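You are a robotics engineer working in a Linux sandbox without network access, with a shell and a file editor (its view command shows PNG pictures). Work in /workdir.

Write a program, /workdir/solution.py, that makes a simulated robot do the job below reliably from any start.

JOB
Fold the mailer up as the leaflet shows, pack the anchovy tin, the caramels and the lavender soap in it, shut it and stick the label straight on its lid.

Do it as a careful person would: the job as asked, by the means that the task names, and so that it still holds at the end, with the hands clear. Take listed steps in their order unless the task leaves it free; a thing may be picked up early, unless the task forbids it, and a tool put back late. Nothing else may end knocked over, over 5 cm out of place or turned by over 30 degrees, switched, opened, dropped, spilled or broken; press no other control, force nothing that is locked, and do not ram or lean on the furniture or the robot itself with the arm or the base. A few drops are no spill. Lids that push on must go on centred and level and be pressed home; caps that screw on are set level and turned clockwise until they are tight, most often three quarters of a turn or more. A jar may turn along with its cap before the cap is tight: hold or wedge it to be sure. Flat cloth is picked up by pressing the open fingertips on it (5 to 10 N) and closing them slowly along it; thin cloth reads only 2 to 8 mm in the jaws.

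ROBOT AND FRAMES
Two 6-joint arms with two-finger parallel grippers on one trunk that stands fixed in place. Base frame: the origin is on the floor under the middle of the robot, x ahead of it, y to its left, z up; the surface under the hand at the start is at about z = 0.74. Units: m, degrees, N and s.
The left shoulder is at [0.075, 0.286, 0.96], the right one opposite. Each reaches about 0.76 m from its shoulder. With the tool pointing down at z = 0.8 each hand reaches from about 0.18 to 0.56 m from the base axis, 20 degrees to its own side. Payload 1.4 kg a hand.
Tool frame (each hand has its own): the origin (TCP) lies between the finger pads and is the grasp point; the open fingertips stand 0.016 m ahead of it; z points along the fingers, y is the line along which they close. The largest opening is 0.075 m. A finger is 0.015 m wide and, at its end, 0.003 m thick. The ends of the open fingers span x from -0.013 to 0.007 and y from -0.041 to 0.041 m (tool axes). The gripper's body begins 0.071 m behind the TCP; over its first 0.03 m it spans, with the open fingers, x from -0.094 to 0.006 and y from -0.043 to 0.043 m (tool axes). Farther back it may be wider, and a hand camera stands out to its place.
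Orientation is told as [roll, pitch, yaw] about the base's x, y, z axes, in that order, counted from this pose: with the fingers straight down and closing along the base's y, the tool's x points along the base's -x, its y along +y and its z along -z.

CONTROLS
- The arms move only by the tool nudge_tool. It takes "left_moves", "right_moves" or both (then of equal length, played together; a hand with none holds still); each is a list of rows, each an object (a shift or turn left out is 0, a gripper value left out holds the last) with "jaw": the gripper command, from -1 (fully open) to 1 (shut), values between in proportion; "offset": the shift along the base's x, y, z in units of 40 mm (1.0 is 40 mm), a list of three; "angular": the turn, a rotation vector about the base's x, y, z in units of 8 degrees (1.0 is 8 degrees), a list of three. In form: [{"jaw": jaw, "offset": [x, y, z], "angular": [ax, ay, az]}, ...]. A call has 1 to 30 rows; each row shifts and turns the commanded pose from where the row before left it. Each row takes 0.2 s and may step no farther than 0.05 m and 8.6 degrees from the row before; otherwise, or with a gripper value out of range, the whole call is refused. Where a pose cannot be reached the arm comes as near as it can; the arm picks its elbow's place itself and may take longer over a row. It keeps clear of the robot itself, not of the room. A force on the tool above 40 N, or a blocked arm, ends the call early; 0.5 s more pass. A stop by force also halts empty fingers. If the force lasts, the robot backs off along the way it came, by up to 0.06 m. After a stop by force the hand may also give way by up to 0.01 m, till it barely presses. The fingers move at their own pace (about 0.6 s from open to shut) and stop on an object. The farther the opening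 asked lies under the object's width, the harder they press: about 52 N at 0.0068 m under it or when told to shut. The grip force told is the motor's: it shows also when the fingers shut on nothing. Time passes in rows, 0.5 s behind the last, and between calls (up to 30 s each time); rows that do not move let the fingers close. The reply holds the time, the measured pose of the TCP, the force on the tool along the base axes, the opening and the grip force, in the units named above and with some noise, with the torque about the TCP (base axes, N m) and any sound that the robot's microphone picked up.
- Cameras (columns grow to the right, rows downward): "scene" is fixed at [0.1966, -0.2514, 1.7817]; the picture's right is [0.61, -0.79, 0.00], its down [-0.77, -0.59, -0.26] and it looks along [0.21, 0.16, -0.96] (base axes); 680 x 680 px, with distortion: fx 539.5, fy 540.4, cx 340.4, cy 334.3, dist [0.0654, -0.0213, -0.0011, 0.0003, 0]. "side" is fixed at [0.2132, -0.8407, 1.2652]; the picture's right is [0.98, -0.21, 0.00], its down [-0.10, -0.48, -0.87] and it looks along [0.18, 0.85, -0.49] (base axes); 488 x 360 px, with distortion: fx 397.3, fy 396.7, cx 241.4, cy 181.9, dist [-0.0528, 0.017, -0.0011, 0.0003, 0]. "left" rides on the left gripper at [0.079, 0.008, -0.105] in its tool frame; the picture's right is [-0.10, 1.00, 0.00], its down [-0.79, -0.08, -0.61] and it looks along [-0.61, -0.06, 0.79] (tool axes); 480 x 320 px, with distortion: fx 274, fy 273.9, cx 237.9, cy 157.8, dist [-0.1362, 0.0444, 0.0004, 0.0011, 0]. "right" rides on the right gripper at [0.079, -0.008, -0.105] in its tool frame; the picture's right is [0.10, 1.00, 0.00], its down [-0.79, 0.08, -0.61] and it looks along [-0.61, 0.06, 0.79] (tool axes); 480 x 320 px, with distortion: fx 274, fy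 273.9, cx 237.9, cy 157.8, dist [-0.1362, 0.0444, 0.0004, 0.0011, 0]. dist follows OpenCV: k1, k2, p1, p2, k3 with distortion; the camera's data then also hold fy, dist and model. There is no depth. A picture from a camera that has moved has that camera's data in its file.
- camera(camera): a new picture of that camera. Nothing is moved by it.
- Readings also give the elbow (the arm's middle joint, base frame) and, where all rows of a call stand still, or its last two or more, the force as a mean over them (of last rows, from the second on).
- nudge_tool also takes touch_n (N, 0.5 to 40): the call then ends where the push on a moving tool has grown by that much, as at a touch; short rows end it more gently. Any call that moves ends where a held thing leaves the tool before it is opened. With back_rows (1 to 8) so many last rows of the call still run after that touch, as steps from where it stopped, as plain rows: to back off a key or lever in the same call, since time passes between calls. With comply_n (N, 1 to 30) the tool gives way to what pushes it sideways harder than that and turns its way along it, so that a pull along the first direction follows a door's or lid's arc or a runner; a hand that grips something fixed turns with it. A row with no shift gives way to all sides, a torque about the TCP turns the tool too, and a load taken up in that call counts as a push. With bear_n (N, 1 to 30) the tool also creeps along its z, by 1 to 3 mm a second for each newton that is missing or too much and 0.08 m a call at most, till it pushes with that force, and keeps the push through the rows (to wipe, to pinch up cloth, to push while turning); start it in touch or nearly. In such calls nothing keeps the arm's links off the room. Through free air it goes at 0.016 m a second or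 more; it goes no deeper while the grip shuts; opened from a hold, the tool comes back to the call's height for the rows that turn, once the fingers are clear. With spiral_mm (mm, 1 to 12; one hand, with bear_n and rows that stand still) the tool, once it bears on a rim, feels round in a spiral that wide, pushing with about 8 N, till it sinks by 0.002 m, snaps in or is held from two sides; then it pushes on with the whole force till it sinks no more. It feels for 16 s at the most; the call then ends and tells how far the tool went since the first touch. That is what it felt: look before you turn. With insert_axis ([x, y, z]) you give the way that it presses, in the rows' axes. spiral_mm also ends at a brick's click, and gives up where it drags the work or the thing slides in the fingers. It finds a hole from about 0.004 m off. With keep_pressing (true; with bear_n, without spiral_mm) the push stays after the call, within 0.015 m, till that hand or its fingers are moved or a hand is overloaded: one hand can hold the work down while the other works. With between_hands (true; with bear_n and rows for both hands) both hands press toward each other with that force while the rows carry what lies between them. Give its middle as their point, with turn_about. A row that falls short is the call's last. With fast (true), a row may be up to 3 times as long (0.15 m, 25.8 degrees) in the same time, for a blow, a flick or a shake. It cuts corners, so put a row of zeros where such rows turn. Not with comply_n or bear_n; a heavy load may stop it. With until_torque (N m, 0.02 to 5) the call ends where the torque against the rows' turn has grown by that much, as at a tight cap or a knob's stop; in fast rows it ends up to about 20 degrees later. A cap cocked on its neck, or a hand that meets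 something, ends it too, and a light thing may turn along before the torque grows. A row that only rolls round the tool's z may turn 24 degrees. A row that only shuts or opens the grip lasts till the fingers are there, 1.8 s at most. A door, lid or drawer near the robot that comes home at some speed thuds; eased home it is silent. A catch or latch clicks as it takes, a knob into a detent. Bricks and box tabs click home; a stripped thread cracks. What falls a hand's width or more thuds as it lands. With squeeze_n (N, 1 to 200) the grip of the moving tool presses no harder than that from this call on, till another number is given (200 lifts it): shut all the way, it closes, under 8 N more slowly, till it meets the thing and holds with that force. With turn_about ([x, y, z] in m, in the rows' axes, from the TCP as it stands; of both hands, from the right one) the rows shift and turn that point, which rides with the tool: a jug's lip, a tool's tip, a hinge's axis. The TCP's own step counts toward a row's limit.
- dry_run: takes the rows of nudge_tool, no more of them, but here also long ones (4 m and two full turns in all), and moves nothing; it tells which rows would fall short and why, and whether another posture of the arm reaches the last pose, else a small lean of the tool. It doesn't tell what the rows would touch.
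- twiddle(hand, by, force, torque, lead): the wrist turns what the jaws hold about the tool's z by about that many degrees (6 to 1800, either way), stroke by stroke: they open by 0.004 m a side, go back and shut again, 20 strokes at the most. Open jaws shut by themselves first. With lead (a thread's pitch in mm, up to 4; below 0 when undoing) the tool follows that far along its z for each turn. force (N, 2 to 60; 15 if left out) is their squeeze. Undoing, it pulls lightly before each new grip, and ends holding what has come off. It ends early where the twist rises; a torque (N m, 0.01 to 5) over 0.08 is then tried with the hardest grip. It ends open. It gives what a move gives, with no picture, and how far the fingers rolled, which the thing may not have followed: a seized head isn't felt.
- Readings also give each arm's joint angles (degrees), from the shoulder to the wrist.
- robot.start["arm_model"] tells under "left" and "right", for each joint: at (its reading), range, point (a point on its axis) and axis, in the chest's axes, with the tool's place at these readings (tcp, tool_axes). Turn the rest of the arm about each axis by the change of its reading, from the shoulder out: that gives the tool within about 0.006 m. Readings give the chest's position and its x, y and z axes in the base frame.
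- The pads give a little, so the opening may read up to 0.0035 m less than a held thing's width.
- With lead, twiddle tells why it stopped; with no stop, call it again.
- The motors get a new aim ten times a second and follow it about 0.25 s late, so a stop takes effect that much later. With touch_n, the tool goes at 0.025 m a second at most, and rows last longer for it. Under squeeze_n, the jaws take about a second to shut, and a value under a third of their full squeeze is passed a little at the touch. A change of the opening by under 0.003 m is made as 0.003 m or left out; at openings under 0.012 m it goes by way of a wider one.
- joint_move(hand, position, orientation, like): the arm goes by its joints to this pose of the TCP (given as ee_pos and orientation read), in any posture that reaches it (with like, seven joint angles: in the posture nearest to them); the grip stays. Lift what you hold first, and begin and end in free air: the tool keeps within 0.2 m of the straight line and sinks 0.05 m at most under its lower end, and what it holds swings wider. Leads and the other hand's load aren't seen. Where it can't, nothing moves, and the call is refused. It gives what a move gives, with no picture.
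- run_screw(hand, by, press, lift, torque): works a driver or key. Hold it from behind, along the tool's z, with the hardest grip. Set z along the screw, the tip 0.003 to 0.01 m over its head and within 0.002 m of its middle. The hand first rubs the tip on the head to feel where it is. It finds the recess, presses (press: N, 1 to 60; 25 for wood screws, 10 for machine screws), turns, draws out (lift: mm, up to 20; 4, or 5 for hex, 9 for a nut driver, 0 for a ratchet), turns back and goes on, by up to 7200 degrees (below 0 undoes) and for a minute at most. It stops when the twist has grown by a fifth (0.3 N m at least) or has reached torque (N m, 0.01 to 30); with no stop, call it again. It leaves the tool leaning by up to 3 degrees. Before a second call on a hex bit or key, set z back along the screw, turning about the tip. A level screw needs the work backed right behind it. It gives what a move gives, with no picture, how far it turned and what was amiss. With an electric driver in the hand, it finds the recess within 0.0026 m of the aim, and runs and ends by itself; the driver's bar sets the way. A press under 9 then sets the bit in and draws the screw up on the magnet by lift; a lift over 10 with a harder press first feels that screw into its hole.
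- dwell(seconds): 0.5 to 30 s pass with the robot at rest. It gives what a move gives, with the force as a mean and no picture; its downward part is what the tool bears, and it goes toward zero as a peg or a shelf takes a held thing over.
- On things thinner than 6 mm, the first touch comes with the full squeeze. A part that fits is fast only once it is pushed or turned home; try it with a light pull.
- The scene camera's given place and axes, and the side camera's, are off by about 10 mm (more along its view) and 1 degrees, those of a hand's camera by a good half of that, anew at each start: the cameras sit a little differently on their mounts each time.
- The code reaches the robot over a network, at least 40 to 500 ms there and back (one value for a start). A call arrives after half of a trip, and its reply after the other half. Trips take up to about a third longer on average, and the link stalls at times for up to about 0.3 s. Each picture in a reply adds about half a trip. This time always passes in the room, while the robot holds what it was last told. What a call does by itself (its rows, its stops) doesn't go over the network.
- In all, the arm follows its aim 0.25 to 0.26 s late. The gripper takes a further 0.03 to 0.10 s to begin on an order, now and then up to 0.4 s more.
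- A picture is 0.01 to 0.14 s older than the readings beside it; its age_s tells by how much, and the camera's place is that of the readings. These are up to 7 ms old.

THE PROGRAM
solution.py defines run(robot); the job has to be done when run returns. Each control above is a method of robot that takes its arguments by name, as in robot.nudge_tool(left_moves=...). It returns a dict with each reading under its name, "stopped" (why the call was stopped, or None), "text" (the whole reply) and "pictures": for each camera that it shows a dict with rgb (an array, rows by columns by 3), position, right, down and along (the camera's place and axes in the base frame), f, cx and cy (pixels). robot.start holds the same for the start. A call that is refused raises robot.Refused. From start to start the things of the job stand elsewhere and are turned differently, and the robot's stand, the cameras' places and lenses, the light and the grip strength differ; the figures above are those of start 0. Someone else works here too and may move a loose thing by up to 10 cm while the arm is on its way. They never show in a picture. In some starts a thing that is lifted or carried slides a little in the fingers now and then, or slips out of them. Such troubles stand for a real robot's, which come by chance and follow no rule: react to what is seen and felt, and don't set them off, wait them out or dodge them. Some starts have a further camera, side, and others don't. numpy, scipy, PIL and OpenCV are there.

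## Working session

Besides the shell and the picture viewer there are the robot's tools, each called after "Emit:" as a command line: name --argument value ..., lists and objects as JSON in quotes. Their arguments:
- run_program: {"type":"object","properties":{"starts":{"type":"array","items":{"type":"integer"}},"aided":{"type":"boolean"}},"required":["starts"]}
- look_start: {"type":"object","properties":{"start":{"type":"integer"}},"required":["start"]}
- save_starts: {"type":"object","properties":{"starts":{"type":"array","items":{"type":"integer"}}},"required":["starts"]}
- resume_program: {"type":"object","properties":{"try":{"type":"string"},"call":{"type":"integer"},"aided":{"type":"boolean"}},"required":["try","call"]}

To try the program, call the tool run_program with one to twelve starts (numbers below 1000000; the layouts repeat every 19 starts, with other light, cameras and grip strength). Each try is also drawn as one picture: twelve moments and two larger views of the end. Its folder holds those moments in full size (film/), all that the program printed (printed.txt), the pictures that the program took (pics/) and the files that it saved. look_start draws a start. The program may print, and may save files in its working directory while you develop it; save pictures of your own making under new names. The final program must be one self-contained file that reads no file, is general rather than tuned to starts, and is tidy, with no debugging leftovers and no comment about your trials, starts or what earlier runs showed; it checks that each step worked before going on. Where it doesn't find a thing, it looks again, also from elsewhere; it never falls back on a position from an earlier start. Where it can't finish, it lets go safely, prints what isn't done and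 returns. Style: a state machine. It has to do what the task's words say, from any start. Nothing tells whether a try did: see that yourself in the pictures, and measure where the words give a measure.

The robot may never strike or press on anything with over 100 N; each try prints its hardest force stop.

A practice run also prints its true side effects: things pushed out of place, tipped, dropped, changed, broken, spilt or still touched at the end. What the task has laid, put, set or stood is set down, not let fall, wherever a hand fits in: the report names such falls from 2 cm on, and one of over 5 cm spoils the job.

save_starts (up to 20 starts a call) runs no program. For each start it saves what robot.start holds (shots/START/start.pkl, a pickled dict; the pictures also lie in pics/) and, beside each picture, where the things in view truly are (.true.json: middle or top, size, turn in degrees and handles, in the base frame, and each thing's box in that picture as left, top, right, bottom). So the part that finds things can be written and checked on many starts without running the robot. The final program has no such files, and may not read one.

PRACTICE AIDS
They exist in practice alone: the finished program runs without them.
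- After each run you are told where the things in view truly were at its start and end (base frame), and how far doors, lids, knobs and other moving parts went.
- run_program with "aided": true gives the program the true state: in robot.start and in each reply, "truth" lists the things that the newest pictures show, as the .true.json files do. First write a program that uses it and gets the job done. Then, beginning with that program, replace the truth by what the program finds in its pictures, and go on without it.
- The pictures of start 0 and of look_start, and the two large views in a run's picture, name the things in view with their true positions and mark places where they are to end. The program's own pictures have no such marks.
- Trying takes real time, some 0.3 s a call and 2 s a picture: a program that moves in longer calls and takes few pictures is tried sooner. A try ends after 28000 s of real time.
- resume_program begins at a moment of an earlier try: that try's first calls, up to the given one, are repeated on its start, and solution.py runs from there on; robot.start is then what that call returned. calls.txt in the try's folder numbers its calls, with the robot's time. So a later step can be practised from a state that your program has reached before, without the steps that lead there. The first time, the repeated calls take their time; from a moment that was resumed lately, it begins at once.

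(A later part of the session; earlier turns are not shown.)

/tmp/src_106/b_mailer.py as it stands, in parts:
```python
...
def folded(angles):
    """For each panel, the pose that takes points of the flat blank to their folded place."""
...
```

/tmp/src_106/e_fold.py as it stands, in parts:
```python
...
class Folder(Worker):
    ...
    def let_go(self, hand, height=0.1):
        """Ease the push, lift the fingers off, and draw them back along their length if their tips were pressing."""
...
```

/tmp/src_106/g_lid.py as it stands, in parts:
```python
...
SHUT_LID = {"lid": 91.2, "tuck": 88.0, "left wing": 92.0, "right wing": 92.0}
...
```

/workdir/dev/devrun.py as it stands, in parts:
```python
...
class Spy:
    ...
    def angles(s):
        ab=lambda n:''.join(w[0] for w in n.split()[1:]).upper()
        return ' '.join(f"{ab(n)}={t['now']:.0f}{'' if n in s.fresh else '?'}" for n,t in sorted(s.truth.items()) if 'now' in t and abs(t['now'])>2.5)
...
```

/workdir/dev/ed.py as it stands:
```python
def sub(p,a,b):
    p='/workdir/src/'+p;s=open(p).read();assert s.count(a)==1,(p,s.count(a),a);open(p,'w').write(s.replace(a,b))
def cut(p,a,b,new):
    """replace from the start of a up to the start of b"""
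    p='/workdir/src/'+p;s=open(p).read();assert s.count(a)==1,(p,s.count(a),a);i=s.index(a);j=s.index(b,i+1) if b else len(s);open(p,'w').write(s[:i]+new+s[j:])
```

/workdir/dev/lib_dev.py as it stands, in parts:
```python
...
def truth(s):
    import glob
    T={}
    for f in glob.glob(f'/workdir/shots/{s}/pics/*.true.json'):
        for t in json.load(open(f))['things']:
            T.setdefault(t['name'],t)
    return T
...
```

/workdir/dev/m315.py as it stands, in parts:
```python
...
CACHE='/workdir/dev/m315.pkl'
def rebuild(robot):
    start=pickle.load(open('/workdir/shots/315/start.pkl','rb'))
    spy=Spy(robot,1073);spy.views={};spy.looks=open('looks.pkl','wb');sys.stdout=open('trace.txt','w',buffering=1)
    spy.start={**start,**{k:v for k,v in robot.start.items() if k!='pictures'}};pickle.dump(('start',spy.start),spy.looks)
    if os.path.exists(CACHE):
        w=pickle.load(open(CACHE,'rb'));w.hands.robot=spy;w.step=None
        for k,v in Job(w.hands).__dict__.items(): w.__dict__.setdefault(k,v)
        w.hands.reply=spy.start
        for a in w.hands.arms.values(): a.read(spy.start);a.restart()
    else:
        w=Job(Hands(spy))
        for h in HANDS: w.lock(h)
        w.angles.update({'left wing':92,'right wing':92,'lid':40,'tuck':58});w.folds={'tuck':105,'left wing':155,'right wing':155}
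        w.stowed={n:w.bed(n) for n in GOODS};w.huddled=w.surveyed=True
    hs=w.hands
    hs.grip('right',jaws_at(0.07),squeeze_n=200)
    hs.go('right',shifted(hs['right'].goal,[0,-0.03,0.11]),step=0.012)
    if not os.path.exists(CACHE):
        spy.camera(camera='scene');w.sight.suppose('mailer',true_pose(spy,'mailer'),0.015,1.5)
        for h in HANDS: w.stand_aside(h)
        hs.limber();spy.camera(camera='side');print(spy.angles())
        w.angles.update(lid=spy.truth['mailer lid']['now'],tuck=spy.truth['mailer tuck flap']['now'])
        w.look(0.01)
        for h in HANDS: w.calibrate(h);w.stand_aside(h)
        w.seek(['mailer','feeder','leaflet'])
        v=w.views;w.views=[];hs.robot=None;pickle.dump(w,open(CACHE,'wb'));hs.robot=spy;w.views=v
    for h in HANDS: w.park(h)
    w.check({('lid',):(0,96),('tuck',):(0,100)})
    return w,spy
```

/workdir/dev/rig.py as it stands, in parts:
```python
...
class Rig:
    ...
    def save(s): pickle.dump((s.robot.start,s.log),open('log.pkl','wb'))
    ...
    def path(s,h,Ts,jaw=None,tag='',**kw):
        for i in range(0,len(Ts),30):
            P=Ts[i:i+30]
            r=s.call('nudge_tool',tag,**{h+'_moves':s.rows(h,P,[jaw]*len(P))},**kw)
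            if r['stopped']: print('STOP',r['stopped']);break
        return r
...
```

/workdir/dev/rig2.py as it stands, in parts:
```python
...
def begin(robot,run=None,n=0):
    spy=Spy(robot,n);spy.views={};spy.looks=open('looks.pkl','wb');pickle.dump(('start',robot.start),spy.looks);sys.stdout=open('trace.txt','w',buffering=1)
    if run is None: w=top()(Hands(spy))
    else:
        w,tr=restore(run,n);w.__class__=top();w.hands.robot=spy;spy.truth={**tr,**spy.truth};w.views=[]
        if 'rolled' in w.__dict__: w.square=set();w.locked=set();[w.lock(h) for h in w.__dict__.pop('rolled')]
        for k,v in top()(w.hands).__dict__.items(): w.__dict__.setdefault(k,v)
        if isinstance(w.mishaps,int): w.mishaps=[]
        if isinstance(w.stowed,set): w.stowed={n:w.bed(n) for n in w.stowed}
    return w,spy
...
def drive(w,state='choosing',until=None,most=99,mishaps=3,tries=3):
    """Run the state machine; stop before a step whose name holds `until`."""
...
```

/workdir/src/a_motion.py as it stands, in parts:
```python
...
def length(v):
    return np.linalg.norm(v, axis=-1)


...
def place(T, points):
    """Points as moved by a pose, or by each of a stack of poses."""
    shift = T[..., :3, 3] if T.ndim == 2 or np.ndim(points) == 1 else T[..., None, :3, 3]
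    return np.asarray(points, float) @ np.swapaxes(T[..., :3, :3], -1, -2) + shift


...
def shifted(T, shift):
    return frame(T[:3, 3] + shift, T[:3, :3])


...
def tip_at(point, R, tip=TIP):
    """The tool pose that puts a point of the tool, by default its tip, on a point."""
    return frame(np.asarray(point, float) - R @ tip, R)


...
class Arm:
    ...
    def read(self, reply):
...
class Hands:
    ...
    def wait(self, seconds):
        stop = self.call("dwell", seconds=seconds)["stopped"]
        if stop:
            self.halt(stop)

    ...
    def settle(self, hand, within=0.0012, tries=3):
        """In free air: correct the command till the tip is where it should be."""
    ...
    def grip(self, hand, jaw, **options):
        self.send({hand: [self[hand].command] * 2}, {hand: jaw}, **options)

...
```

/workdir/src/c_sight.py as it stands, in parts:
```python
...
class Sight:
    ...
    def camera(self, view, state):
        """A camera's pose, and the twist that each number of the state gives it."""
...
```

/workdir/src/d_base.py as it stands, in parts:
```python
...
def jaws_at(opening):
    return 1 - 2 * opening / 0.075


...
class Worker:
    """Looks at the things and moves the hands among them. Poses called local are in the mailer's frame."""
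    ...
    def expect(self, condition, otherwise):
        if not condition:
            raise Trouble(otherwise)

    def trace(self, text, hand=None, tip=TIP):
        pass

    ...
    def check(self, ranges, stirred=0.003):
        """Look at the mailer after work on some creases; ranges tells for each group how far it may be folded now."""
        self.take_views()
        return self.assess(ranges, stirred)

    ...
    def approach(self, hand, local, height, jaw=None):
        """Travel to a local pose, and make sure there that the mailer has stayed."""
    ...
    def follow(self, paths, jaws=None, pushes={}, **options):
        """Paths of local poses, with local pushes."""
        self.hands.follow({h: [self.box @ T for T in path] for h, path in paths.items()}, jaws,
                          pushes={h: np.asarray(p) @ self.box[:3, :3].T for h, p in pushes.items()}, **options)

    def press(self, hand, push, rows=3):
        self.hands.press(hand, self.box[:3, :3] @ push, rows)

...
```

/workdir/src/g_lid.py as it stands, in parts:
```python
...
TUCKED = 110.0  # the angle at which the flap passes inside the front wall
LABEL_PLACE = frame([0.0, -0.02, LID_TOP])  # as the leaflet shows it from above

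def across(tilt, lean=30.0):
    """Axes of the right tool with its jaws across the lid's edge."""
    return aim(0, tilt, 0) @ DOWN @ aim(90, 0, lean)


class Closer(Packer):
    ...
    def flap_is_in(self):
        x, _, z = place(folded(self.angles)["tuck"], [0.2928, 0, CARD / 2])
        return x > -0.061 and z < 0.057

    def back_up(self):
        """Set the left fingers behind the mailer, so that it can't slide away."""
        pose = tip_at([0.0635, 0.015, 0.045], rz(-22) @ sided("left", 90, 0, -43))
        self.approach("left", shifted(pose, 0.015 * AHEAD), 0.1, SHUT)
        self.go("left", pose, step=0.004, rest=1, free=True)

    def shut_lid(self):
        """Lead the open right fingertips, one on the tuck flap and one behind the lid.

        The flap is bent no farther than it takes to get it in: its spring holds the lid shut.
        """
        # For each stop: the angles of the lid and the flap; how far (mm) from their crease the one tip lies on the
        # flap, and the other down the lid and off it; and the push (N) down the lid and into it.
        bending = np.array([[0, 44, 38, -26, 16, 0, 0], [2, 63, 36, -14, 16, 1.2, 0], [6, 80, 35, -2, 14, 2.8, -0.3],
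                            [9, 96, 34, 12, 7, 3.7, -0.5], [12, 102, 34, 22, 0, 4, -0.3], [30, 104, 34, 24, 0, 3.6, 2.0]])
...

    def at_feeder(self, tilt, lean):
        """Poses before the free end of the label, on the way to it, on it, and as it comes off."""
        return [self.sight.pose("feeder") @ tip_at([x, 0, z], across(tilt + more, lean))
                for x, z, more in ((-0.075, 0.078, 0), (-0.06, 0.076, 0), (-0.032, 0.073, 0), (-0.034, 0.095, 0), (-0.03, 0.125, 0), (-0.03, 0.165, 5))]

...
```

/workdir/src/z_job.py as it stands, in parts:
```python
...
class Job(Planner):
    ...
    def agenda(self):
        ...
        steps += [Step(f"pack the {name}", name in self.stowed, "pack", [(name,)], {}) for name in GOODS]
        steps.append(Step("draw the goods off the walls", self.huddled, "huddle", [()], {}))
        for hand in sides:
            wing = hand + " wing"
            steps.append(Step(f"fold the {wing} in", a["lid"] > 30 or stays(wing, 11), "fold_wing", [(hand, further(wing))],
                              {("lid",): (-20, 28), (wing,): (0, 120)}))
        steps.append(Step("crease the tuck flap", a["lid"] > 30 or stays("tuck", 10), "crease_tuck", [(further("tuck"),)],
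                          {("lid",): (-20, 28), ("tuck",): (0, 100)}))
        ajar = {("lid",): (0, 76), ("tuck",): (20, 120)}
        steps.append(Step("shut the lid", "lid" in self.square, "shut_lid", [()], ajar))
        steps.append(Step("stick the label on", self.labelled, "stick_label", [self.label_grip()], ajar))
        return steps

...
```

```bash
cd /workdir; grep -v -E "scan|search|locate|SEE" runs/111_start315/trace.txt | cut -c1-150 | head -64; python - <<'E'
from PIL import Image
import glob,os
d='runs/111_start315/pics/'
fs=sorted(glob.glob(d+'*_right.png'))
print(len(fs),[os.path.basename(f)[:4] for f in fs])
sel=[]
for f in fs[2:5]:
    n=int(os.path.basename(f)[:4])
    sel+= [g for k in range(n-3,n+1) for g in glob.glob(d+'%d_*.png'%k) if 'scene' not in g][-3:]
W=Image.new('RGB',(600*3,420*3))
for i,f in enumerate(sel[:9]):
    im=Image.open(f).convert('RGB')
    if 'side' in f: im=im.crop((170,80,370,220))
    W.paste(im.resize((600,420),Image.LANCZOS),((i%3)*600,(i//3)*420))
W.save('/tmp/m.png');print(sel)
E
```

```text
  [1076] room r 92
  [1081] rooms [-111.7]
  [1081] station for 2 steps
  [1081] to [390.  20.] -4 in 3
  [1081] hold l 4 of 15 [-2.8 83.3 80.8] room [-3.8 -4.   6.3]
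  [1081] hold r 1 of 15 [ -9.2 -84.1  80.8] room [-3.8 -4.1 68.1]
  [1082] room r -4
  [1088] lags [-1.2 -1.3]
  [1092] lags [-3.3 -2.7]
  [1093] lags [3.2 0.6]
  [1094] lags [-0.8 -0.7]
  [1098] lags [1.1 0.2]
  [1102] lags [-1.1  0.8]
  [1111] hold l 7 of 15 [-5.  80.6 78.9] room [-3.2 -4.2 55.4]
  [1111] hold r 1 of 15 [ -9.2 -84.1  80.8] room [-3.5 -3.8 68.1]
  [1113] room r -4
  [1119] lags [-0.6 -0.8]
  [1123] lags [-1.3 -1. ]
  [1127] lags [ 0.1 -2.1]
  [1136] hold l 7 of 15 [-5.  80.6 78.9] room [-3.1 -3.9 55.2]
  [1136] hold r 1 of 15 [ -9.2 -84.1  80.8] room [-3.4 -3.7 68.1]
  [1138] room r -3
  [1144] lags [-0.1  0.1]
  [1148] lags [-0.9 -0.9]
  [1159] room r 87
  [1160] rooms [-33.6]
--- snapshot at call 1160
  [1160] rooms [-33.6]
  [1160] station for 2 steps
  [1160] to [395.   0.] 0 in 3
  [1160] hold l 7 of 15 [-5.  80.6 78.9] room [-2.9 -3.8 28.9]
  [1160] hold r 1 of 15 [ -9.2 -84.1  80.8] room [-3.  -3.7 57.2]
  [1161] room r -3
  [1167] lags [-5.5 -0.1]
  [1168] lags [0.8 0.9]
  [1172] lags [-1.4 -1. ]
  [1176] lags [-0.5 -0.8]
  [1185] hold l 7 of 15 [-5.  80.6 78.9] room [-2.7 -3.7 28.8]
  [1185] hold r 1 of 15 [ -9.2 -84.1  80.8] room [-3.3 -3.6 57.1]
  [1187] room r -3
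  [1193] lags [0.2 0.8]
  [1197] lags [-0.8 -0.4]
  [1206] hold l 7 of 15 [-5.  80.6 78.9] room [-2.7 -3.7 28.8]
  [1206] hold r 1 of 15 [ -9.2 -84.1  80.8] room [-3.3 -3.6 57.1]
  [1208] room r -3
  [1214] lags [-0.1  0.9]
  [1218] lags [-1.1 -0.6]
  [1229] room r 91
  [1230] rooms [9.6]
  [1230] == shut the lid ()
1819 s: shut the lid
  [1231] room l 5
  [1237] room r 9
  [1245] forked [ 27.  63.  36. -14.  16.] 0.0496 r [ -6.4  14.4 175.8] miss [0.5 0.6 2.1] felt [ 0.6 -0.  -0.5]
   TRUE 29.5 65.8 395 0 741 y-4 t0
  [1247] forked [27. 80. 35. -2. 14.] 0.0496 r [ -6.1  14.7 161.9] miss [3.  0.3 5. ] felt [ 1.2 -0.8 -0.8]
   TRUE 31.8 81.7 395 0 741 y-4 t0
  [1249] forked [27. 96. 34. 12.  7.] 0.0438 r [ -3.4  14.6 149. ] miss [2.6 0.4 5.9] felt [ 1.9 -0.7 -1.2]
   TRUE 33.2 99.9 395 0 741 y-3 t0
  [1251] forked [ 27. 102.  34.  22.   0.] 0.0383 r [ -4.5  14.5 141.7] miss [3.8 0.5 5.6] felt [ 2.3 -0.6 -2.4]
   TRUE 34.3 101.7 395 0 741 y-4 t0
  [1253] forked [ 30. 104.  34.  24.   0.] 0.0383 r [-15.8  12.6 132.7] miss [11.4  2.4  9.8] felt [ 1.3 -0.5 -3. ]
   TRUE 43.7 94.5 395 0 741 y-4 t0
  [1255] forked [ 48. 110.  34.  27.   0.] 0.0383 r [-38.2   8.3 103.7] miss [15.6  6.7 13.5] felt [ 3.1  0.5 -2.4]
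24 ['1145', '1150', '1175', '1181', '1200', '1206', '1221', '1229', '1249', '1255', '1270', '1276', '1291', '1299', '1305', '1324', '1330', '1337', '1344', '1350', '1356', '1362', '1368', '1392']
['runs/111_start315/pics/1173_side.png', 'runs/111_start315/pics/1174_left.png', 'runs/111_start315/pics/1175_right.png', 'runs/111_start315/pics/1180_left.png', 'runs/111_start315/pics/1181_right.png', 'runs/111_start315/pics/1198_side.png', 'runs/111_start315/pics/1199_left.png', 'runs/111_start315/pics/1200_right.png']
```

View /tmp/m.png

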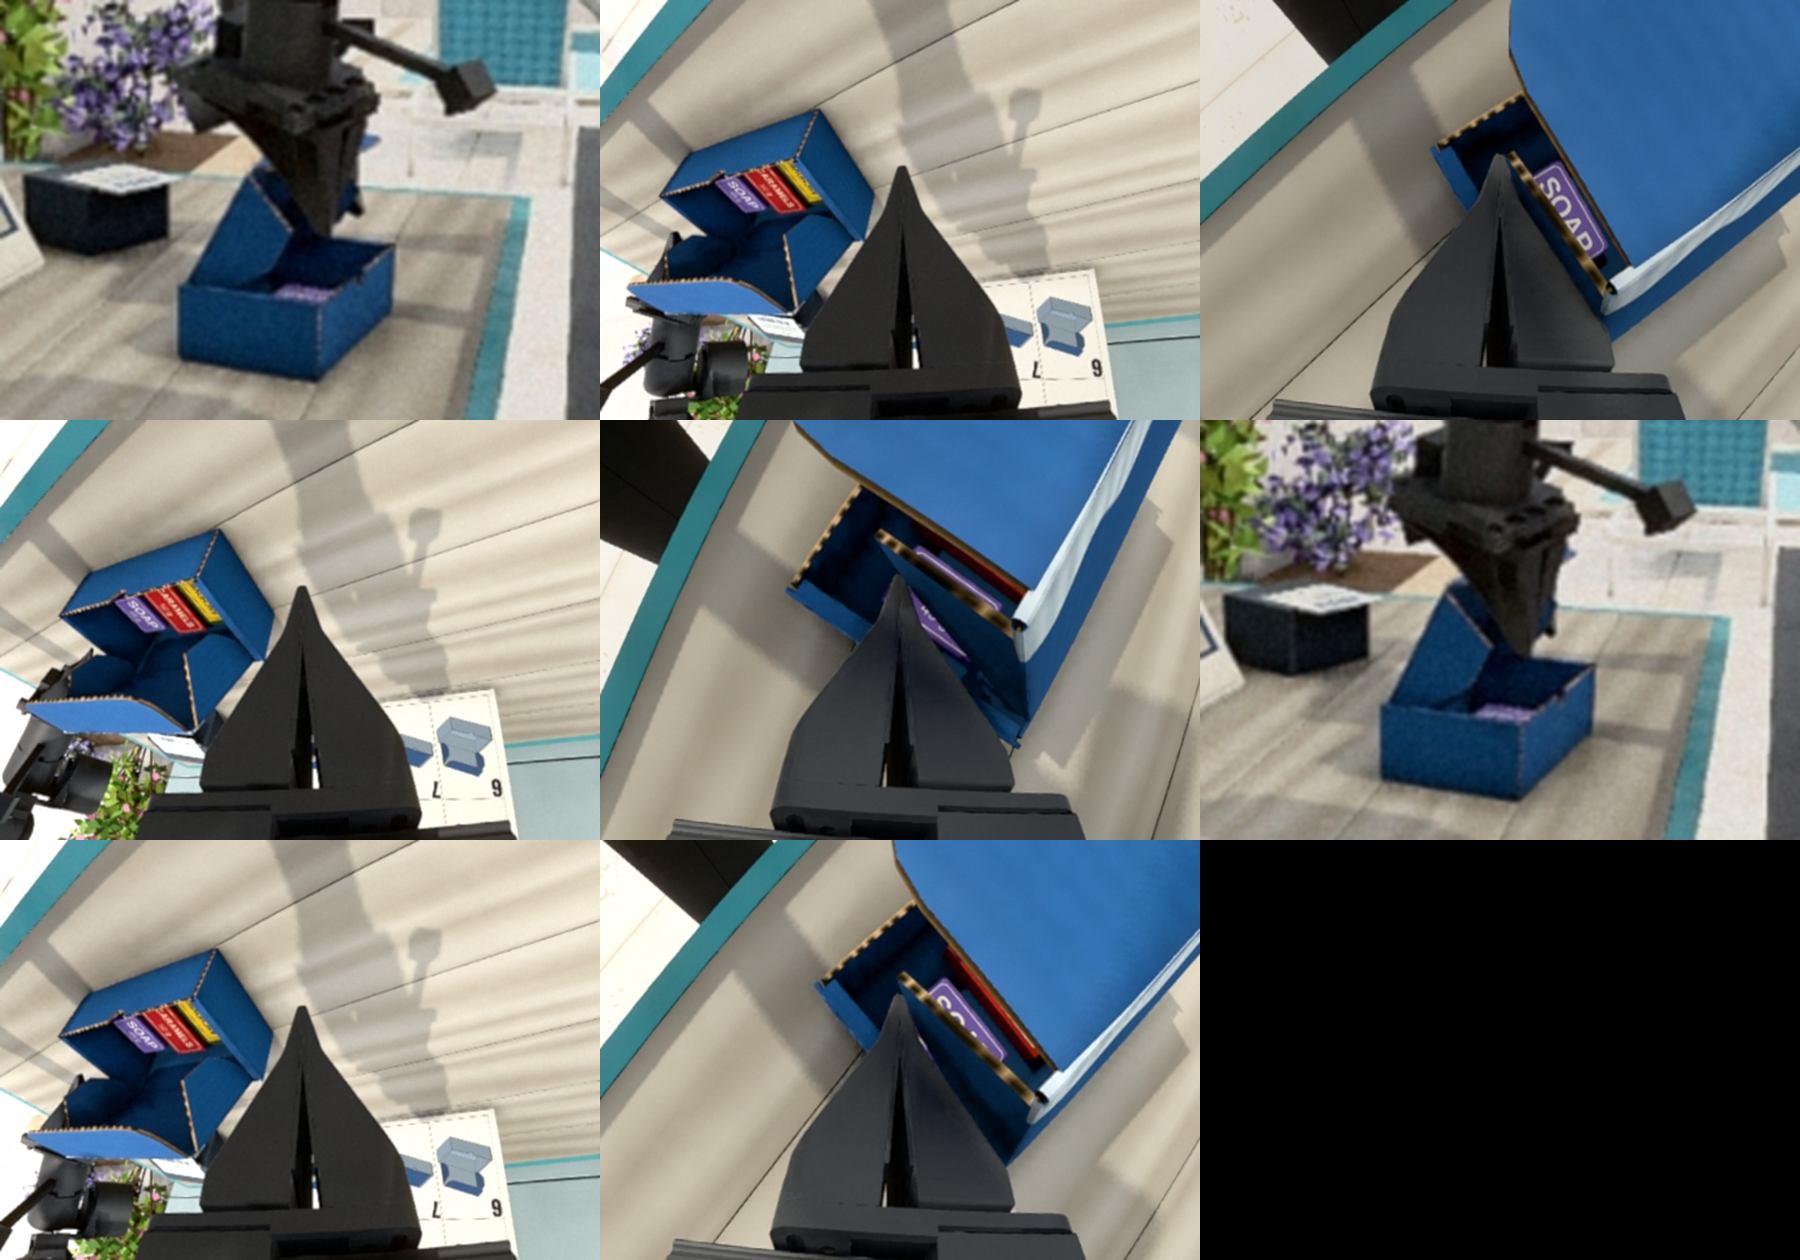

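```bash
cd /workdir/dev; cat > /tmp/e2.py <<'E'
from ed import *
cut('g_lid.py','    def shut_lid(self):','    def at_feeder(','''    def forked(self, stop):
        """The local pose, the jaws and the push of the right hand at a stop on the way to shutting the lid."""
        panels = folded({**self.angles, "lid": stop[0], "tuck": stop[1]})
        lead = place(panels["tuck"], [0.2368 + stop[2] / 1000, 0.015, 0])
        trail = place(panels["lid"], [0.2368 - stop[3] / 1000, 0.015, -stop[4] / 1000])
        R = across(np.degrees(np.arctan2(trail[2] - lead[2], trail[0] - lead[0])))
        return tip_at((lead + trail) / 2, R), jaws_at(length(lead - trail)), panels["lid"][:3, :3] @ [-stop[5], 0, stop[6]]

    def fork_at(self, stop):
        pose, jaw, _ = self.forked(stop)
        self.approach("right", pose, 0.205, jaw)
        self.hands.settle("right")

    def fork_through(self, *stops):
        for last, stop in zip(stops, stops[1:]):
            poses, jaws, pushes = zip(*[self.forked(k) for k in np.linspace(last, stop, 5)[1:]])
            self.angles.update(lid=stop[0], tuck=np.clip(stop[1], 90, TUCKED))
            self.follow({"right": poses}, {"right": jaws}, {"right": pushes}, squeeze_n=20)
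            self.trace(f"forked {np.round(stop, 1)} {self.hands['right'].opening}", "right")

    def tuck_in(self):
        """Bend the flap no farther than it takes to get it in: its spring holds the lid shut. Gives the last stop."""
        stops, slant, ranges = np.array(TUCKING), self.angles["lid"], {("lid",): (36, 84), ("tuck",): (60, 136)}
        if slant > 15:  # a lid that has been down before stays part way, and resists less
            self.back_up()
            bent = np.maximum(stops[:, 0], slant)
            stops[:, 6] -= 0.07 * (np.minimum(stops[:, 0], 33) - np.minimum(bent - slant, 33))
            stops[:, 0] = bent
        self.fork_at(stops[0])
        self.fork_through(*stops[:-1])
        for _ in range(3):
            self.check(ranges)
            last, lack = stops[-2].copy(), TUCKED - self.angles["tuck"]
            self.trace(f"flap {self.angles['lid']:.0f} {self.angles['tuck']:.0f}")
            if lack < 3:
                break
            stops[-2:, 1] += min(lack, 10)
            stops[-2:, 5] += 0.05 * min(lack, 10)
            self.fork_through(last, stops[-2])
        self.fork_through(*stops[-2:])
        self.check(ranges)
        self.trace(f"flap {self.angles['lid']:.0f} {self.angles['tuck']:.0f} {self.flap_is_in()}")
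        self.expect(self.flap_is_in(), "the tuck flap hasn't gone in")
        return stops[-1]

    def shut_lid(self):
        """Lead the open right fingertips, one on the tuck flap and one behind the lid; then press the lid home with both."""
        if self.flap_is_in():
            stops = [[60, *PRESSING[1][1:5], 0, 0], *PRESSING[1:]]
            self.fork_at(stops[0])
        else:
            stops = [self.tuck_in(), *PRESSING]
        self.fork_through(*stops)
        for force in (7, 13, 19):
            self.press("right", -force * UP, 4)
            proud = self.hands["right"].tip[2] - place(self.hands["right"].goal, TIP)[2]
            self.trace(f"pressed {force}", "right")
            if proud < 0.004:
                self.hands.wait(15)
                self.square |= set(SHUT_LID)
                self.angles.update(SHUT_LID)
                break
        self.let_go("right", 0.05)

''')
sub('g_lid.py','''LABEL_PLACE =''','''# Stops on the way to shutting the lid: the angles of the lid and the flap; how far (mm) from their crease the one
# fingertip lies on the flap, and the other down the lid and off it; and the push (N) down the lid and into it.
TUCKING = [[0, 44, 38, -26, 16, 0, 0], [2, 63, 36, -14, 16, 1.2, 0], [6, 80, 35, -2, 14, 2.8, -0.3], [9, 96, 34, 12, 7, 3.7, -0.5],
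           [12, 102, 34, 22, 0, 4, -0.3], [30, 104, 34, 24, 0, 3.6, 2.0], [45, TUCKED, 34, 27, 0, 2.8, 2.0], [69, TUCKED, 33, 27, 0, 2.3, 2.1]]
PRESSING = [[73, 75, 27, 26, 0, 0.5, 3], [81, 25, 22, 25, 0, 0, 3.5], [91, -8, 22, 24, 0, 0, 7]]
LABEL_PLACE =''')
sub('z_job.py','ajar = {("lid",): (0, 76)','ajar = {("lid",): (0, 80)')
E
PYTHONPATH=. python /tmp/e2.py; python - <<'E'
s=open('m315.py').read()
s=s.replace("def rebuild(robot):","def rebuild(robot,n=1073):").replace("Spy(robot,1073)","Spy(robot,n)")
s=s.replace("""    hs.grip('right',jaws_at(0.07),squeeze_n=200)
    hs.go('right',shifted(hs['right'].goal,[0,-0.03,0.11]),step=0.012)
""","""    if n==1073:
        hs.grip('right',jaws_at(0.07),squeeze_n=200)
        hs.go('right',shifted(hs['right'].goal,[0,-0.03,0.11]),step=0.012)
    else:
        w.angles.update(lid=2,tuck=58)
        for h in HANDS: hs.go(h,shifted(hs[h].goal,[0,0,0.05]),step=0.012)
""").replace("w.check({('lid',):(0,96),('tuck',):(0,100)})","w.check({('lid',):(-20,96),('tuck',):(0,100)},0.008)")
s+='''
def watch(w,spy):
    t0=Worker.trace
    def tr(self,text,hand=None,tip=TIP):
        t0(self,text,hand,tip)
        if text.startswith('forked') and self is w:
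            spy.camera(camera='side')
            print('   TRUE',spy.truth['mailer lid']['now'],spy.truth['mailer tuck flap']['now'],spy.box())
    Worker.trace=tr
'''
open('m315.py','w').write(s)
E
cd ..; cat > solution.py <<'E'
import sys; sys.path.insert(0,'/workdir/dev')
from m315 import *
def run(robot):
    w,spy=rebuild(robot,1057);watch(w,spy)
    try: drive(w,'choosing',most=1,until='label')
    finally: sys.stdout=sys.__stdout__
E
cd dev; python build.py /tmp/s.py && python lint.py /tmp/s.py; cat smoke.py | head -30
```

```text
2727 lines, longest 158
unused function run
unused local follow rest
unused local approach height
unused local stick_label tilt
undefined set()
"""Rehearse every step from an early snapshot: catches slips of the pen"""
import sys;sys.path.insert(0,'/workdir/dev')
from rig2 import *
n=min(int(f.split('_')[-1][:-4]) for f in glob.glob('/workdir/runs/077_start5/ctx_*.pkl'))
w,tr=restore('077_start5',n);w.__class__=top()
w.hands.robot=types.SimpleNamespace(start={"pictures":{}},n=0)
for k,v in top()(w.hands).__dict__.items(): w.__dict__.setdefault(k,v)
steps=w.agenda()
for s,ways in zip(steps,w.rehearsals(steps)): print(s.name,[round(w.margins(x,on_table(.385,0,0)[None])[0]*1e3) for x in ways],end='; ')
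print()
```

```bash
cd /workdir/dev; python smoke.py
```

```text
crease the front and back walls [8, 8]; raise the back wall [51, 33]; stand the back wall up [56, 32]; stand the front wall up [29, 26]; fold the right front ear in [34]; fold the left front ear in [31]; fold the right back ear in [33]; fold the left back ear in [39]; raise the right side [34]; roll the right side in [17, 17]; raise the left side [62]; roll the left side in [42, 42]; pack the anchovy tin [60]; pack the caramels [60]; pack the lavender soap [62]; draw the goods off the walls [62]; fold the right wing in [44]; fold the left wing in [54]; crease the tuck flap [28]; shut the lid [15]; stick the label on [23]; 
```

Emit:
resume_program --try "106_start315" --call 1057 --aided true

```text
start 315: the program ran to its end; ended at 1710 s after 58 calls; force stops 0; side effects: none; picture: runs/112_start315/film.png
truly, at the start (base frame, m): mailer middle [0.373, 0.103, 0.741], turned -38.0 degrees; anchovy tin middle [0.471, 0.585, 0.749], turned -140.0 degrees; mailer inside top [0.376, 0.106, 0.743], turned -38.0 degrees; caramels middle [0.285, 0.364, 0.749], turned 105.0 degrees; lavender soap middle [0.427, -0.344, 0.749], turned -38.0 degrees; label middle [0.627, -0.211, 0.815], turned -119.0 degrees; mailer left back ear middle [0.332, 0.248, 0.741], turned to 0.0 degrees (shut 90.0, open 0.0); mailer left outer wall middle [0.27, 0.183, 0.741], turned to -0.0 degrees (shut 90.0, open 0.0); mailer left wall top middle [0.243, 0.204, 0.741], turned to 0.0 degrees (shut 90.0, open 0.0); mailer left inner wall middle [0.216, 0.225, 0.741], turned to 0.0 degrees (shut 90.0, open 0.0); mailer left lid wing middle [0.396, 0.313, 0.741], turned to 0.0 degrees (shut 90.0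, open 0.0); mailer back wall middle [0.429, 0.175, 0.741], turned to -0.0 degrees (shut 90.0, open 0.0); mailer left front ear middle [0.223, 0.107, 0.741], turned to -0.0 degrees (shut 90.0, open 0.0); mailer lid middle [0.483, 0.245, 0.741], turned to -0.0 degrees (shut 90.0, open 0.0); mailer front wall middle [0.318, 0.032, 0.741], turned to 0.0 degrees (shut 90.0, open 0.0); mailer tuck flap middle [0.535, 0.313, 0.741], turned to -0.0 degrees (shut 90.0, open 0.0)
truly, at the end (base frame, m): label middle [0.627, -0.211, 0.815], turned -119.0 degrees; mailer right wall top middle [0.372, -0.086, 0.804], turned to 92.9 degrees (shut 90.0, open 0.0); mailer left wall top middle [0.416, 0.099, 0.804], turned to 93.3 degrees (shut 90.0, open 0.0); mailer right outer wall middle [0.372, -0.09, 0.773], turned to 89.6 degrees (shut 90.0, open 0.0); mailer left outer wall middle [0.417, 0.102, 0.773], turned to 89.6 degrees (shut 90.0, open 0.0); mailer right inner wall middle [0.373, -0.083, 0.773], turned to 86.5 degrees (shut 90.0, open 0.0); mailer right lid wing middle [0.375, -0.078, 0.779], turned to 91.2 degrees (shut 90.0, open 0.0); mailer left inner wall middle [0.415, 0.095, 0.773], turned to 86.1 degrees (shut 90.0, open 0.0); mailer left lid wing middle [0.415, 0.09, 0.779], turned to 91.8 degrees (shut 90.0, open 0.0); mailer front wall middle [0.336, 0.02, 0.773], turned to 89.3 degrees (shut 90.0, open 0.0); mailer tuck flap middle [0.339, 0.019, 0.772], turned to 88.4 degrees (shut 90.0, open 0.0); mailer lid middle [0.395, 0.006, 0.802], turned to 91.2 degrees (shut 90.0, open 0.0); mailer back wall middle [0.451, -0.007, 0.773], turned to 91.1 degrees (shut 90.0, open 0.0); label feeder middle [0.659, -0.229, 0.777], turned -119.0 degrees
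truly, parts that move: mailer left back ear turns from 90 (shut) to 0 (open) degrees: 0 at the start, -22.3 to 139.1 on the way, 89.5 at the end; mailer left outer wall turns from 90 (shut) to 0 (open) degrees: -0 at the start, -0 to 90.4 on the way, 89.6 at the end; mailer left wall top turns from 90 (shut) to 0 (open) degrees: 0 at the start, 0 to 98.1 on the way, 93.3 at the end; mailer left inner wall turns from 90 (shut) to 0 (open) degrees: 0 at the start, 0 to 107.7 on the way, 86.1 at the end; mailer left lid wing turns from 90 (shut) to 0 (open) degrees: 0 at the start, -7.2 to 154.5 on the way, 91.8 at the end; mailer back wall turns from 90 (shut) to 0 (open) degrees: -0 at the start, -0 to 100.6 on the way, 91.1 at the end; mailer left front ear turns from 90 (shut) to 0 (open) degrees: -0 at the start, -29.1 to 143.8 on the way, 89.5 at the end; mailer lid turns from 90 (shut) to 0 (open) degrees: -0 at the start, -15.6 to 91.2 on the way, 91.2 at the end
```

```bash
cd /workdir; grep -v -E "scan|search" $(ls -d runs/11*_start315 | tail -1)/trace.txt | cut -c1-170 | tail -70
```

```text
  [1060] room l 95
  [1062] room r 92
  [1067] locate mailer 455 0.88
  [1067] SEE mailer  399 9 y-12.3 err 6 0 0.7 F=90 B=90 L=-2 T=60(60) LFE=90(90) LBE=90(90) LW=93(92) LO=90(90) LT=90(93) LI=90(86) RFE=90(90) RBE=90(90) RW=91(91) RO=90(
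  [1067] locate mailer 456 0.88
  [1067] SEE mailer  399 9 y-12.3 err 6 -0 0.7 0.4s
  [1067] rooms [22.]
  [1067] station for 2 steps
  [1067] == shut the lid ()
1642 s: shut the lid
  [1068] room r 6
  [1072] locate mailer 246 0.85
  [1072] SEE mailer  399 9 y-12.3 err 6 -0 0.7 0.2s
  [1076] forked [  2.   63.   36.  -14.   16.    1.2   0. ] 0.0493 r [ 46.2  14.3 195.5] miss [ 1.2  0.7 -0.8] felt [ 0.1  0.  -1.5]
   TRUE 0.6 73.8 393 9 741 y-13 t0
  [1078] forked [ 6.  80.  35.  -2.  14.   2.8 -0.3] 0.0493 r [ 37.8  14.5 182.6] miss [-0.6  0.5 -0.3] felt [ 0.2 -0.3 -1.9]
   TRUE 3.4 90.4 393 9 741 y-13 t0
  [1080] forked [ 9.  96.  34.  12.   7.   3.7 -0.5] 0.0435 r [ 33.8  14.6 167.9] miss [-4.3  0.4  0.9] felt [ 0.3 -0.3 -3.2]
   TRUE 5.1 104.1 393 9 741 y-13 t0
  [1082] forked [ 12.  102.   34.   22.    0.    4.   -0.3] 0.038 r [ 32.5  14.7 160.4] miss [-10.2   0.3  -0.6] felt [-0.3  0.3 -4.1]
   TRUE 5.7 112.0 393 9 741 y-13 t0
  [1084] forked [ 30.  104.   34.   24.    0.    3.6   2. ] 0.038 r [ -5.1  11.9 143. ] miss [ 0.7  3.1 -0.5] felt [-0.1  0.2 -3.5]
   TRUE 27.8 113.5 390 9 741 y-13 t0
  [1086] forked [ 45.  110.   34.   27.    0.    2.8   2. ] 0.038 r [-22.7  12.4 124.5] miss [ 2.9  2.6 -3. ] felt [ 1.7  1.3 -5.8]
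   TRUE 43.2 112.6 390 9 741 y-13 t0
  [1091] locate mailer 236 0.89
  [1091] SEE mailer  395 8 y-12.8 err 5 -1 0.2 L=44(43) T=112(113) 0.2s
  [1091] locate mailer 237 0.89
  [1091] SEE mailer  395 8 y-12.8 err 5 -1 0.2 0.2s
  [1091] flap 44 112
   [1092] STOPPED stopped in row 4 (right hand): the held thing left the tool; the commanded pose is now the measured one
  [1093] forked [ 69.  110.   33.   27.    0.    2.3   2.1] 0.0371 r [-42.7  11.2  77.6] miss [6.6 3.8 7.4] felt [ 3.3  0.7 -3.7]
   TRUE 74.0 101.6 390 7 741 y-13 t0
  [1098] locate mailer 270 0.90
  [1098] SEE mailer  395 7 y-12.9 err 5 -0 0.1 L=74(74) T=108(102) 0.3s
  [1098] locate mailer 282 0.88
  [1098] SEE mailer  395 7 y-12.9 err 5 -0 0.1 T=110(102) 0.3s
  [1098] flap 75 110 True
  [1099] forked [73.  75.  27.  26.   0.   0.5  3. ] 0.0435 r [-39.1  12.5  83.6] miss [-6.6  2.5  0.3] felt [-1.6  0.5 -3.2]
   TRUE 73.3 101.7 394 6 741 y-13 t0
  [1101] forked [81.  25.  22.  25.   0.   0.   3.5] 0.0467 r [-45.4  11.2  74.5] miss [-7.1  3.8  4.4] felt [-2.4 -0.7  0.2]
   TRUE 83.7 95.3 394 6 741 y-13 t0
  [1103] forked [91 -8 22 24  0  0  7] 0.0464 r [-47.4  10.1  64.9] miss [-7.   4.9  0.6] felt [-1.1  0.6 -4.8]
   TRUE 91.2 88.4 394 6 741 y-13 t0
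  [1105] pressed 7 r [-47.4  10.   64.8] miss [-7.   5.   0.7] felt [-1.2  0.8 -5.3]
  [1110] room r 85
  [1115] locate mailer 366 0.86
  [1115] SEE mailer  400 5 y-12.9 err 6 -1 0.1 L=91(91) T=88(88) 0.3s
  [1115] locate mailer 366 0.86
  [1115] SEE mailer  400 5 y-12.9 err 6 -1 0.1 0.3s
  [1115] case floor 91 0.89
--- snapshot at call 1115
END arranging 1115 93s 05:06 BW=91 FW=89 LBE=90? LFE=90? LIW=86 LLW=92 LOW=90 LWT=93 L=91 RBE=90? RFE=90? RIW=86 RLW=91 ROW=90 RWT=93 TF=88 | 394 6 741 y-13 t0
cpu 10s mem 182MB
```

```bash
cd /workdir; cat > solution.py <<'E'
import sys; sys.path.insert(0,'/workdir/dev')
from m315 import *
def run(robot):
    S.TUCKED=126.0
    S.TUCKING[-3][1]=112;S.TUCKING[-2][1]=S.TUCKING[-1][1]=126
    w,spy=rebuild(robot,1057);watch(w,spy)
    try:
        drive(w,'choosing',most=1,until='label')
        w.hands.wait(30);spy.camera(camera='side');print(spy.angles())
    finally: sys.stdout=sys.__stdout__
E
```

```text
(no output)
```

Emit:
resume_program --try "106_start315" --call 1057 --aided true

```text
start 315: the program ran to its end; ended at 1743 s after 61 calls; force stops 0; side effects: none; picture: runs/113_start315/film.png
truly, at the start (base frame, m): mailer middle [0.373, 0.103, 0.741], turned -38.0 degrees; anchovy tin middle [0.471, 0.585, 0.749], turned -140.0 degrees; mailer inside top [0.376, 0.106, 0.743], turned -38.0 degrees; caramels middle [0.285, 0.364, 0.749], turned 105.0 degrees; lavender soap middle [0.427, -0.344, 0.749], turned -38.0 degrees; label middle [0.627, -0.211, 0.815], turned -119.0 degrees; mailer left back ear middle [0.332, 0.248, 0.741], turned to 0.0 degrees (shut 90.0, open 0.0); mailer left outer wall middle [0.27, 0.183, 0.741], turned to -0.0 degrees (shut 90.0, open 0.0);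 mailer left wall top middle [0.243, 0.204, 0.741], turned to 0.0 degrees (shut 90.0, open 0.0); mailer left inner wall middle [0.216, 0.225, 0.741], turned to 0.0 degrees (shut 90.0, open 0.0); mailer left lid wing middle [0.396, 0.313, 0.741], turned to 0.0 degrees (shut 90.0, open 0.0); mailer back wall middle [0.429, 0.175, 0.741], turned to -0.0 degrees (shut 90.0, open 0.0); mailer left front ear middle [0.223, 0.107, 0.741], turned to -0.0 degrees (shut 90.0, open 0.0); mailer lid middle [0.483, 0.245, 0.741], turned to -0.0 degrees (shut 90.0, open 0.0); mailer front wall middle [0.318, 0.032, 0.741], turned to 0.0 degrees (shut 90.0, open 0.0); mailer tuck flap middle [0.535, 0.313, 0.741], turned to -0.0 degrees (shut 90.0, open 0.0)
truly, at the end (base frame, m): label middle [0.627, -0.211, 0.815], turned -119.0 degrees; mailer right wall top middle [0.377, -0.086, 0.804], turned to 92.9 degrees (shut 90.0, open 0.0); mailer left wall top middle [0.424, 0.098, 0.804], turned to 93.3 degrees (shut 90.0, open 0.0); mailer right outer wall middle [0.376, -0.09, 0.773], turned to 89.6 degrees (shut 90.0, open 0.0); mailer right inner wall middle [0.378, -0.083, 0.773], turned to 86.5 degrees (shut 90.0, open 0.0); mailer right lid wing middle [0.38, -0.078, 0.779], turned to 91.2 degrees (shut 90.0, open 0.0); mailer left outer wall middle [0.424, 0.101, 0.773], turned to 89.6 degrees (shut 90.0, open 0.0); mailer left inner wall middle [0.423, 0.094, 0.773], turned to 86.1 degrees (shut 90.0, open 0.0); mailer left lid wing middle [0.422, 0.089, 0.779], turned to 91.8 degrees (shut 90.0, open 0.0); mailer front wall middle [0.343, 0.02, 0.773], turned to 89.3 degrees (shut 90.0, open 0.0); mailer tuck flap middle [0.346, 0.02, 0.772], turned to 88.4 degrees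 (shut 90.0, open 0.0); mailer lid middle [0.401, 0.006, 0.802], turned to 91.2 degrees (shut 90.0, open 0.0); mailer back wall middle [0.457, -0.008, 0.773], turned to 91.1 degrees (shut 90.0, open 0.0); label feeder middle [0.659, -0.229, 0.777], turned -119.0 degrees
truly, parts that move: mailer left back ear turns from 90 (shut) to 0 (open) degrees: 0 at the start, 0 to 89.5 on the way, 89.5 at the end; mailer left outer wall turns from 90 (shut) to 0 (open) degrees: -0 at the start, -0 to 89.6 on the way, 89.6 at the end; mailer left wall top turns from 90 (shut) to 0 (open) degrees: 0 at the start, 0 to 93.3 on the way, 93.3 at the end; mailer left inner wall turns from 90 (shut) to 0 (open) degrees: 0 at the start, 0 to 86.1 on the way, 86.1 at the end; mailer left lid wing turns from 90 (shut) to 0 (open) degrees: 0 at the start, 0 to 91.9 on the way, 91.8 at the end; mailer back wall turns from 90 (shut) to 0 (open) degrees: -0 at the start, -0 to 91.2 on the way, 91.1 at the end; mailer left front ear turns from 90 (shut) to 0 (open) degrees: -0 at the start, -0 to 89.5 on the way, 89.5 at the end; mailer lid turns from 90 (shut) to 0 (open) degrees: -0 at the start, -2.4 to 91.2 on the way, 91.2 at the end
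BW=91 FW=89 LBE=90? LFE=90? LIW=86 LLW=92 LOW=90 LWT=93 L=91 RIW=86 RLW=91 ROW=90 RWT=93 TF=88
```

```bash
cd /workdir; d=$(ls -d runs/11*_start315 | tail -1); grep -v -E "scan|search|locate|SEE" $d/trace.txt | cut -c1-170 | tail -32; tail -1 $d/printed.txt
```

```text
1642 s: shut the lid
  [1068] room r 6
  [1076] forked [  2.   63.   36.  -14.   16.    1.2   0. ] 0.0493 r [ 44.3  13.8 196. ] miss [ 3.1  1.2 -1.3] felt [ 0.3  0.1 -1.8]
   TRUE 0.9 73.4 393 9 741 y-13 t0
  [1078] forked [ 6.  80.  35.  -2.  14.   2.8 -0.3] 0.0493 r [ 36.4  13.7 183.2] miss [ 0.7  1.3 -0.9] felt [ 0.8  0.5 -2.6]
   TRUE 3.5 88.8 393 9 741 y-13 t0
  [1080] forked [ 9.  96.  34.  12.   7.   3.7 -0.5] 0.0435 r [ 32.4  14.  165.6] miss [-2.8  1.   3.2] felt [ 0.7  0.1 -3.7]
   TRUE 5.5 105.9 393 9 741 y-13 t0
  [1082] forked [ 12.  102.   34.   22.    0.    4.   -0.3] 0.038 r [ 31.   14.  158.9] miss [-8.7  1.   0.9] felt [-0.2  0.2 -3.9]
   TRUE 6.7 112.9 393 9 741 y-13 t0
   [1084] STOPPED stopped in row 4 (right hand): the held thing left the tool; the commanded pose is now the measured one
  [1085] forked [ 30.  112.   34.   24.    0.    3.6   2. ] 0.0351 r [ -9.9  10.5 139.4] miss [7.2 4.5 1.4] felt [ 0.8  0.4 -3.9]
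   TRUE 31.4 117.0 387 8 741 y-14 t0
   [1087] STOPPED stopped in row 4 (right hand): the held thing left the tool; the commanded pose is now the measured one
  [1088] forked [ 45.  126.   34.   27.    0.    2.8   2. ] 0.0299 r [-24.4  11.  117.8] miss [9.  4.  2.1] felt [ 3.5  1.9 -6.2]
   TRUE 49.0 124.1 389 8 741 y-14 t0
  [1093] flap 50 128
  [1094] forked [ 69.  126.   33.   27.    0.    2.3   2.1] 0.0302 r [-39.5  11.2  73.3] miss [ 8.   3.8 12. ] felt [ 2.4  0.1 -0.1]
   TRUE 75.8 116.0 392 7 741 y-14 t0
  [1099] flap 77 126 True
  [1100] forked [73.  75.  27.  26.   0.   0.5  3. ] 0.0447 r [-44.   13.1  85.2] miss [-1.7  1.9 -1.3] felt [-0.7  0.2 -2.5]
   TRUE 74.3 101.2 400 6 741 y-14 t0
  [1102] forked [81.  25.  22.  25.   0.   0.   3.5] 0.0447 r [-48.2  12.2  73.1] miss [-4.3  2.8  5.8] felt [-1.7 -0.7 -0.8]
   TRUE 85.6 93.8 400 6 741 y-14 t0
  [1104] forked [91 -8 22 24  0  0  7] 0.0444 r [-51.7   9.7  64.4] miss [-2.7  5.3  1.1] felt [-0.4  0.9 -6.4]
   TRUE 91.1 88.5 400 6 741 y-14 t0
  [1106] pressed 7 r [-51.8   9.8  64.6] miss [-2.6  5.2  0.9] felt [-0.3  1.5 -7.7]
  [1111] room r 87
  [1116] case floor 91 0.88
--- snapshot at call 1116
END arranging 1116 134s 05:47 BW=91 FW=89 LBE=90? LFE=90? LIW=86 LLW=92 LOW=90 LWT=93 L=91 RIW=86 RLW=91 ROW=90 RWT=93 TF=88 | 400 6 741 y-14 t0
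cpu 8s mem 184MB
BW=91 FW=89 LBE=90? LFE=90? LIW=86 LLW=92 LOW=90 LWT=93 L=91 RIW=86 RLW=91 ROW=90 RWT=93 TF=88
```

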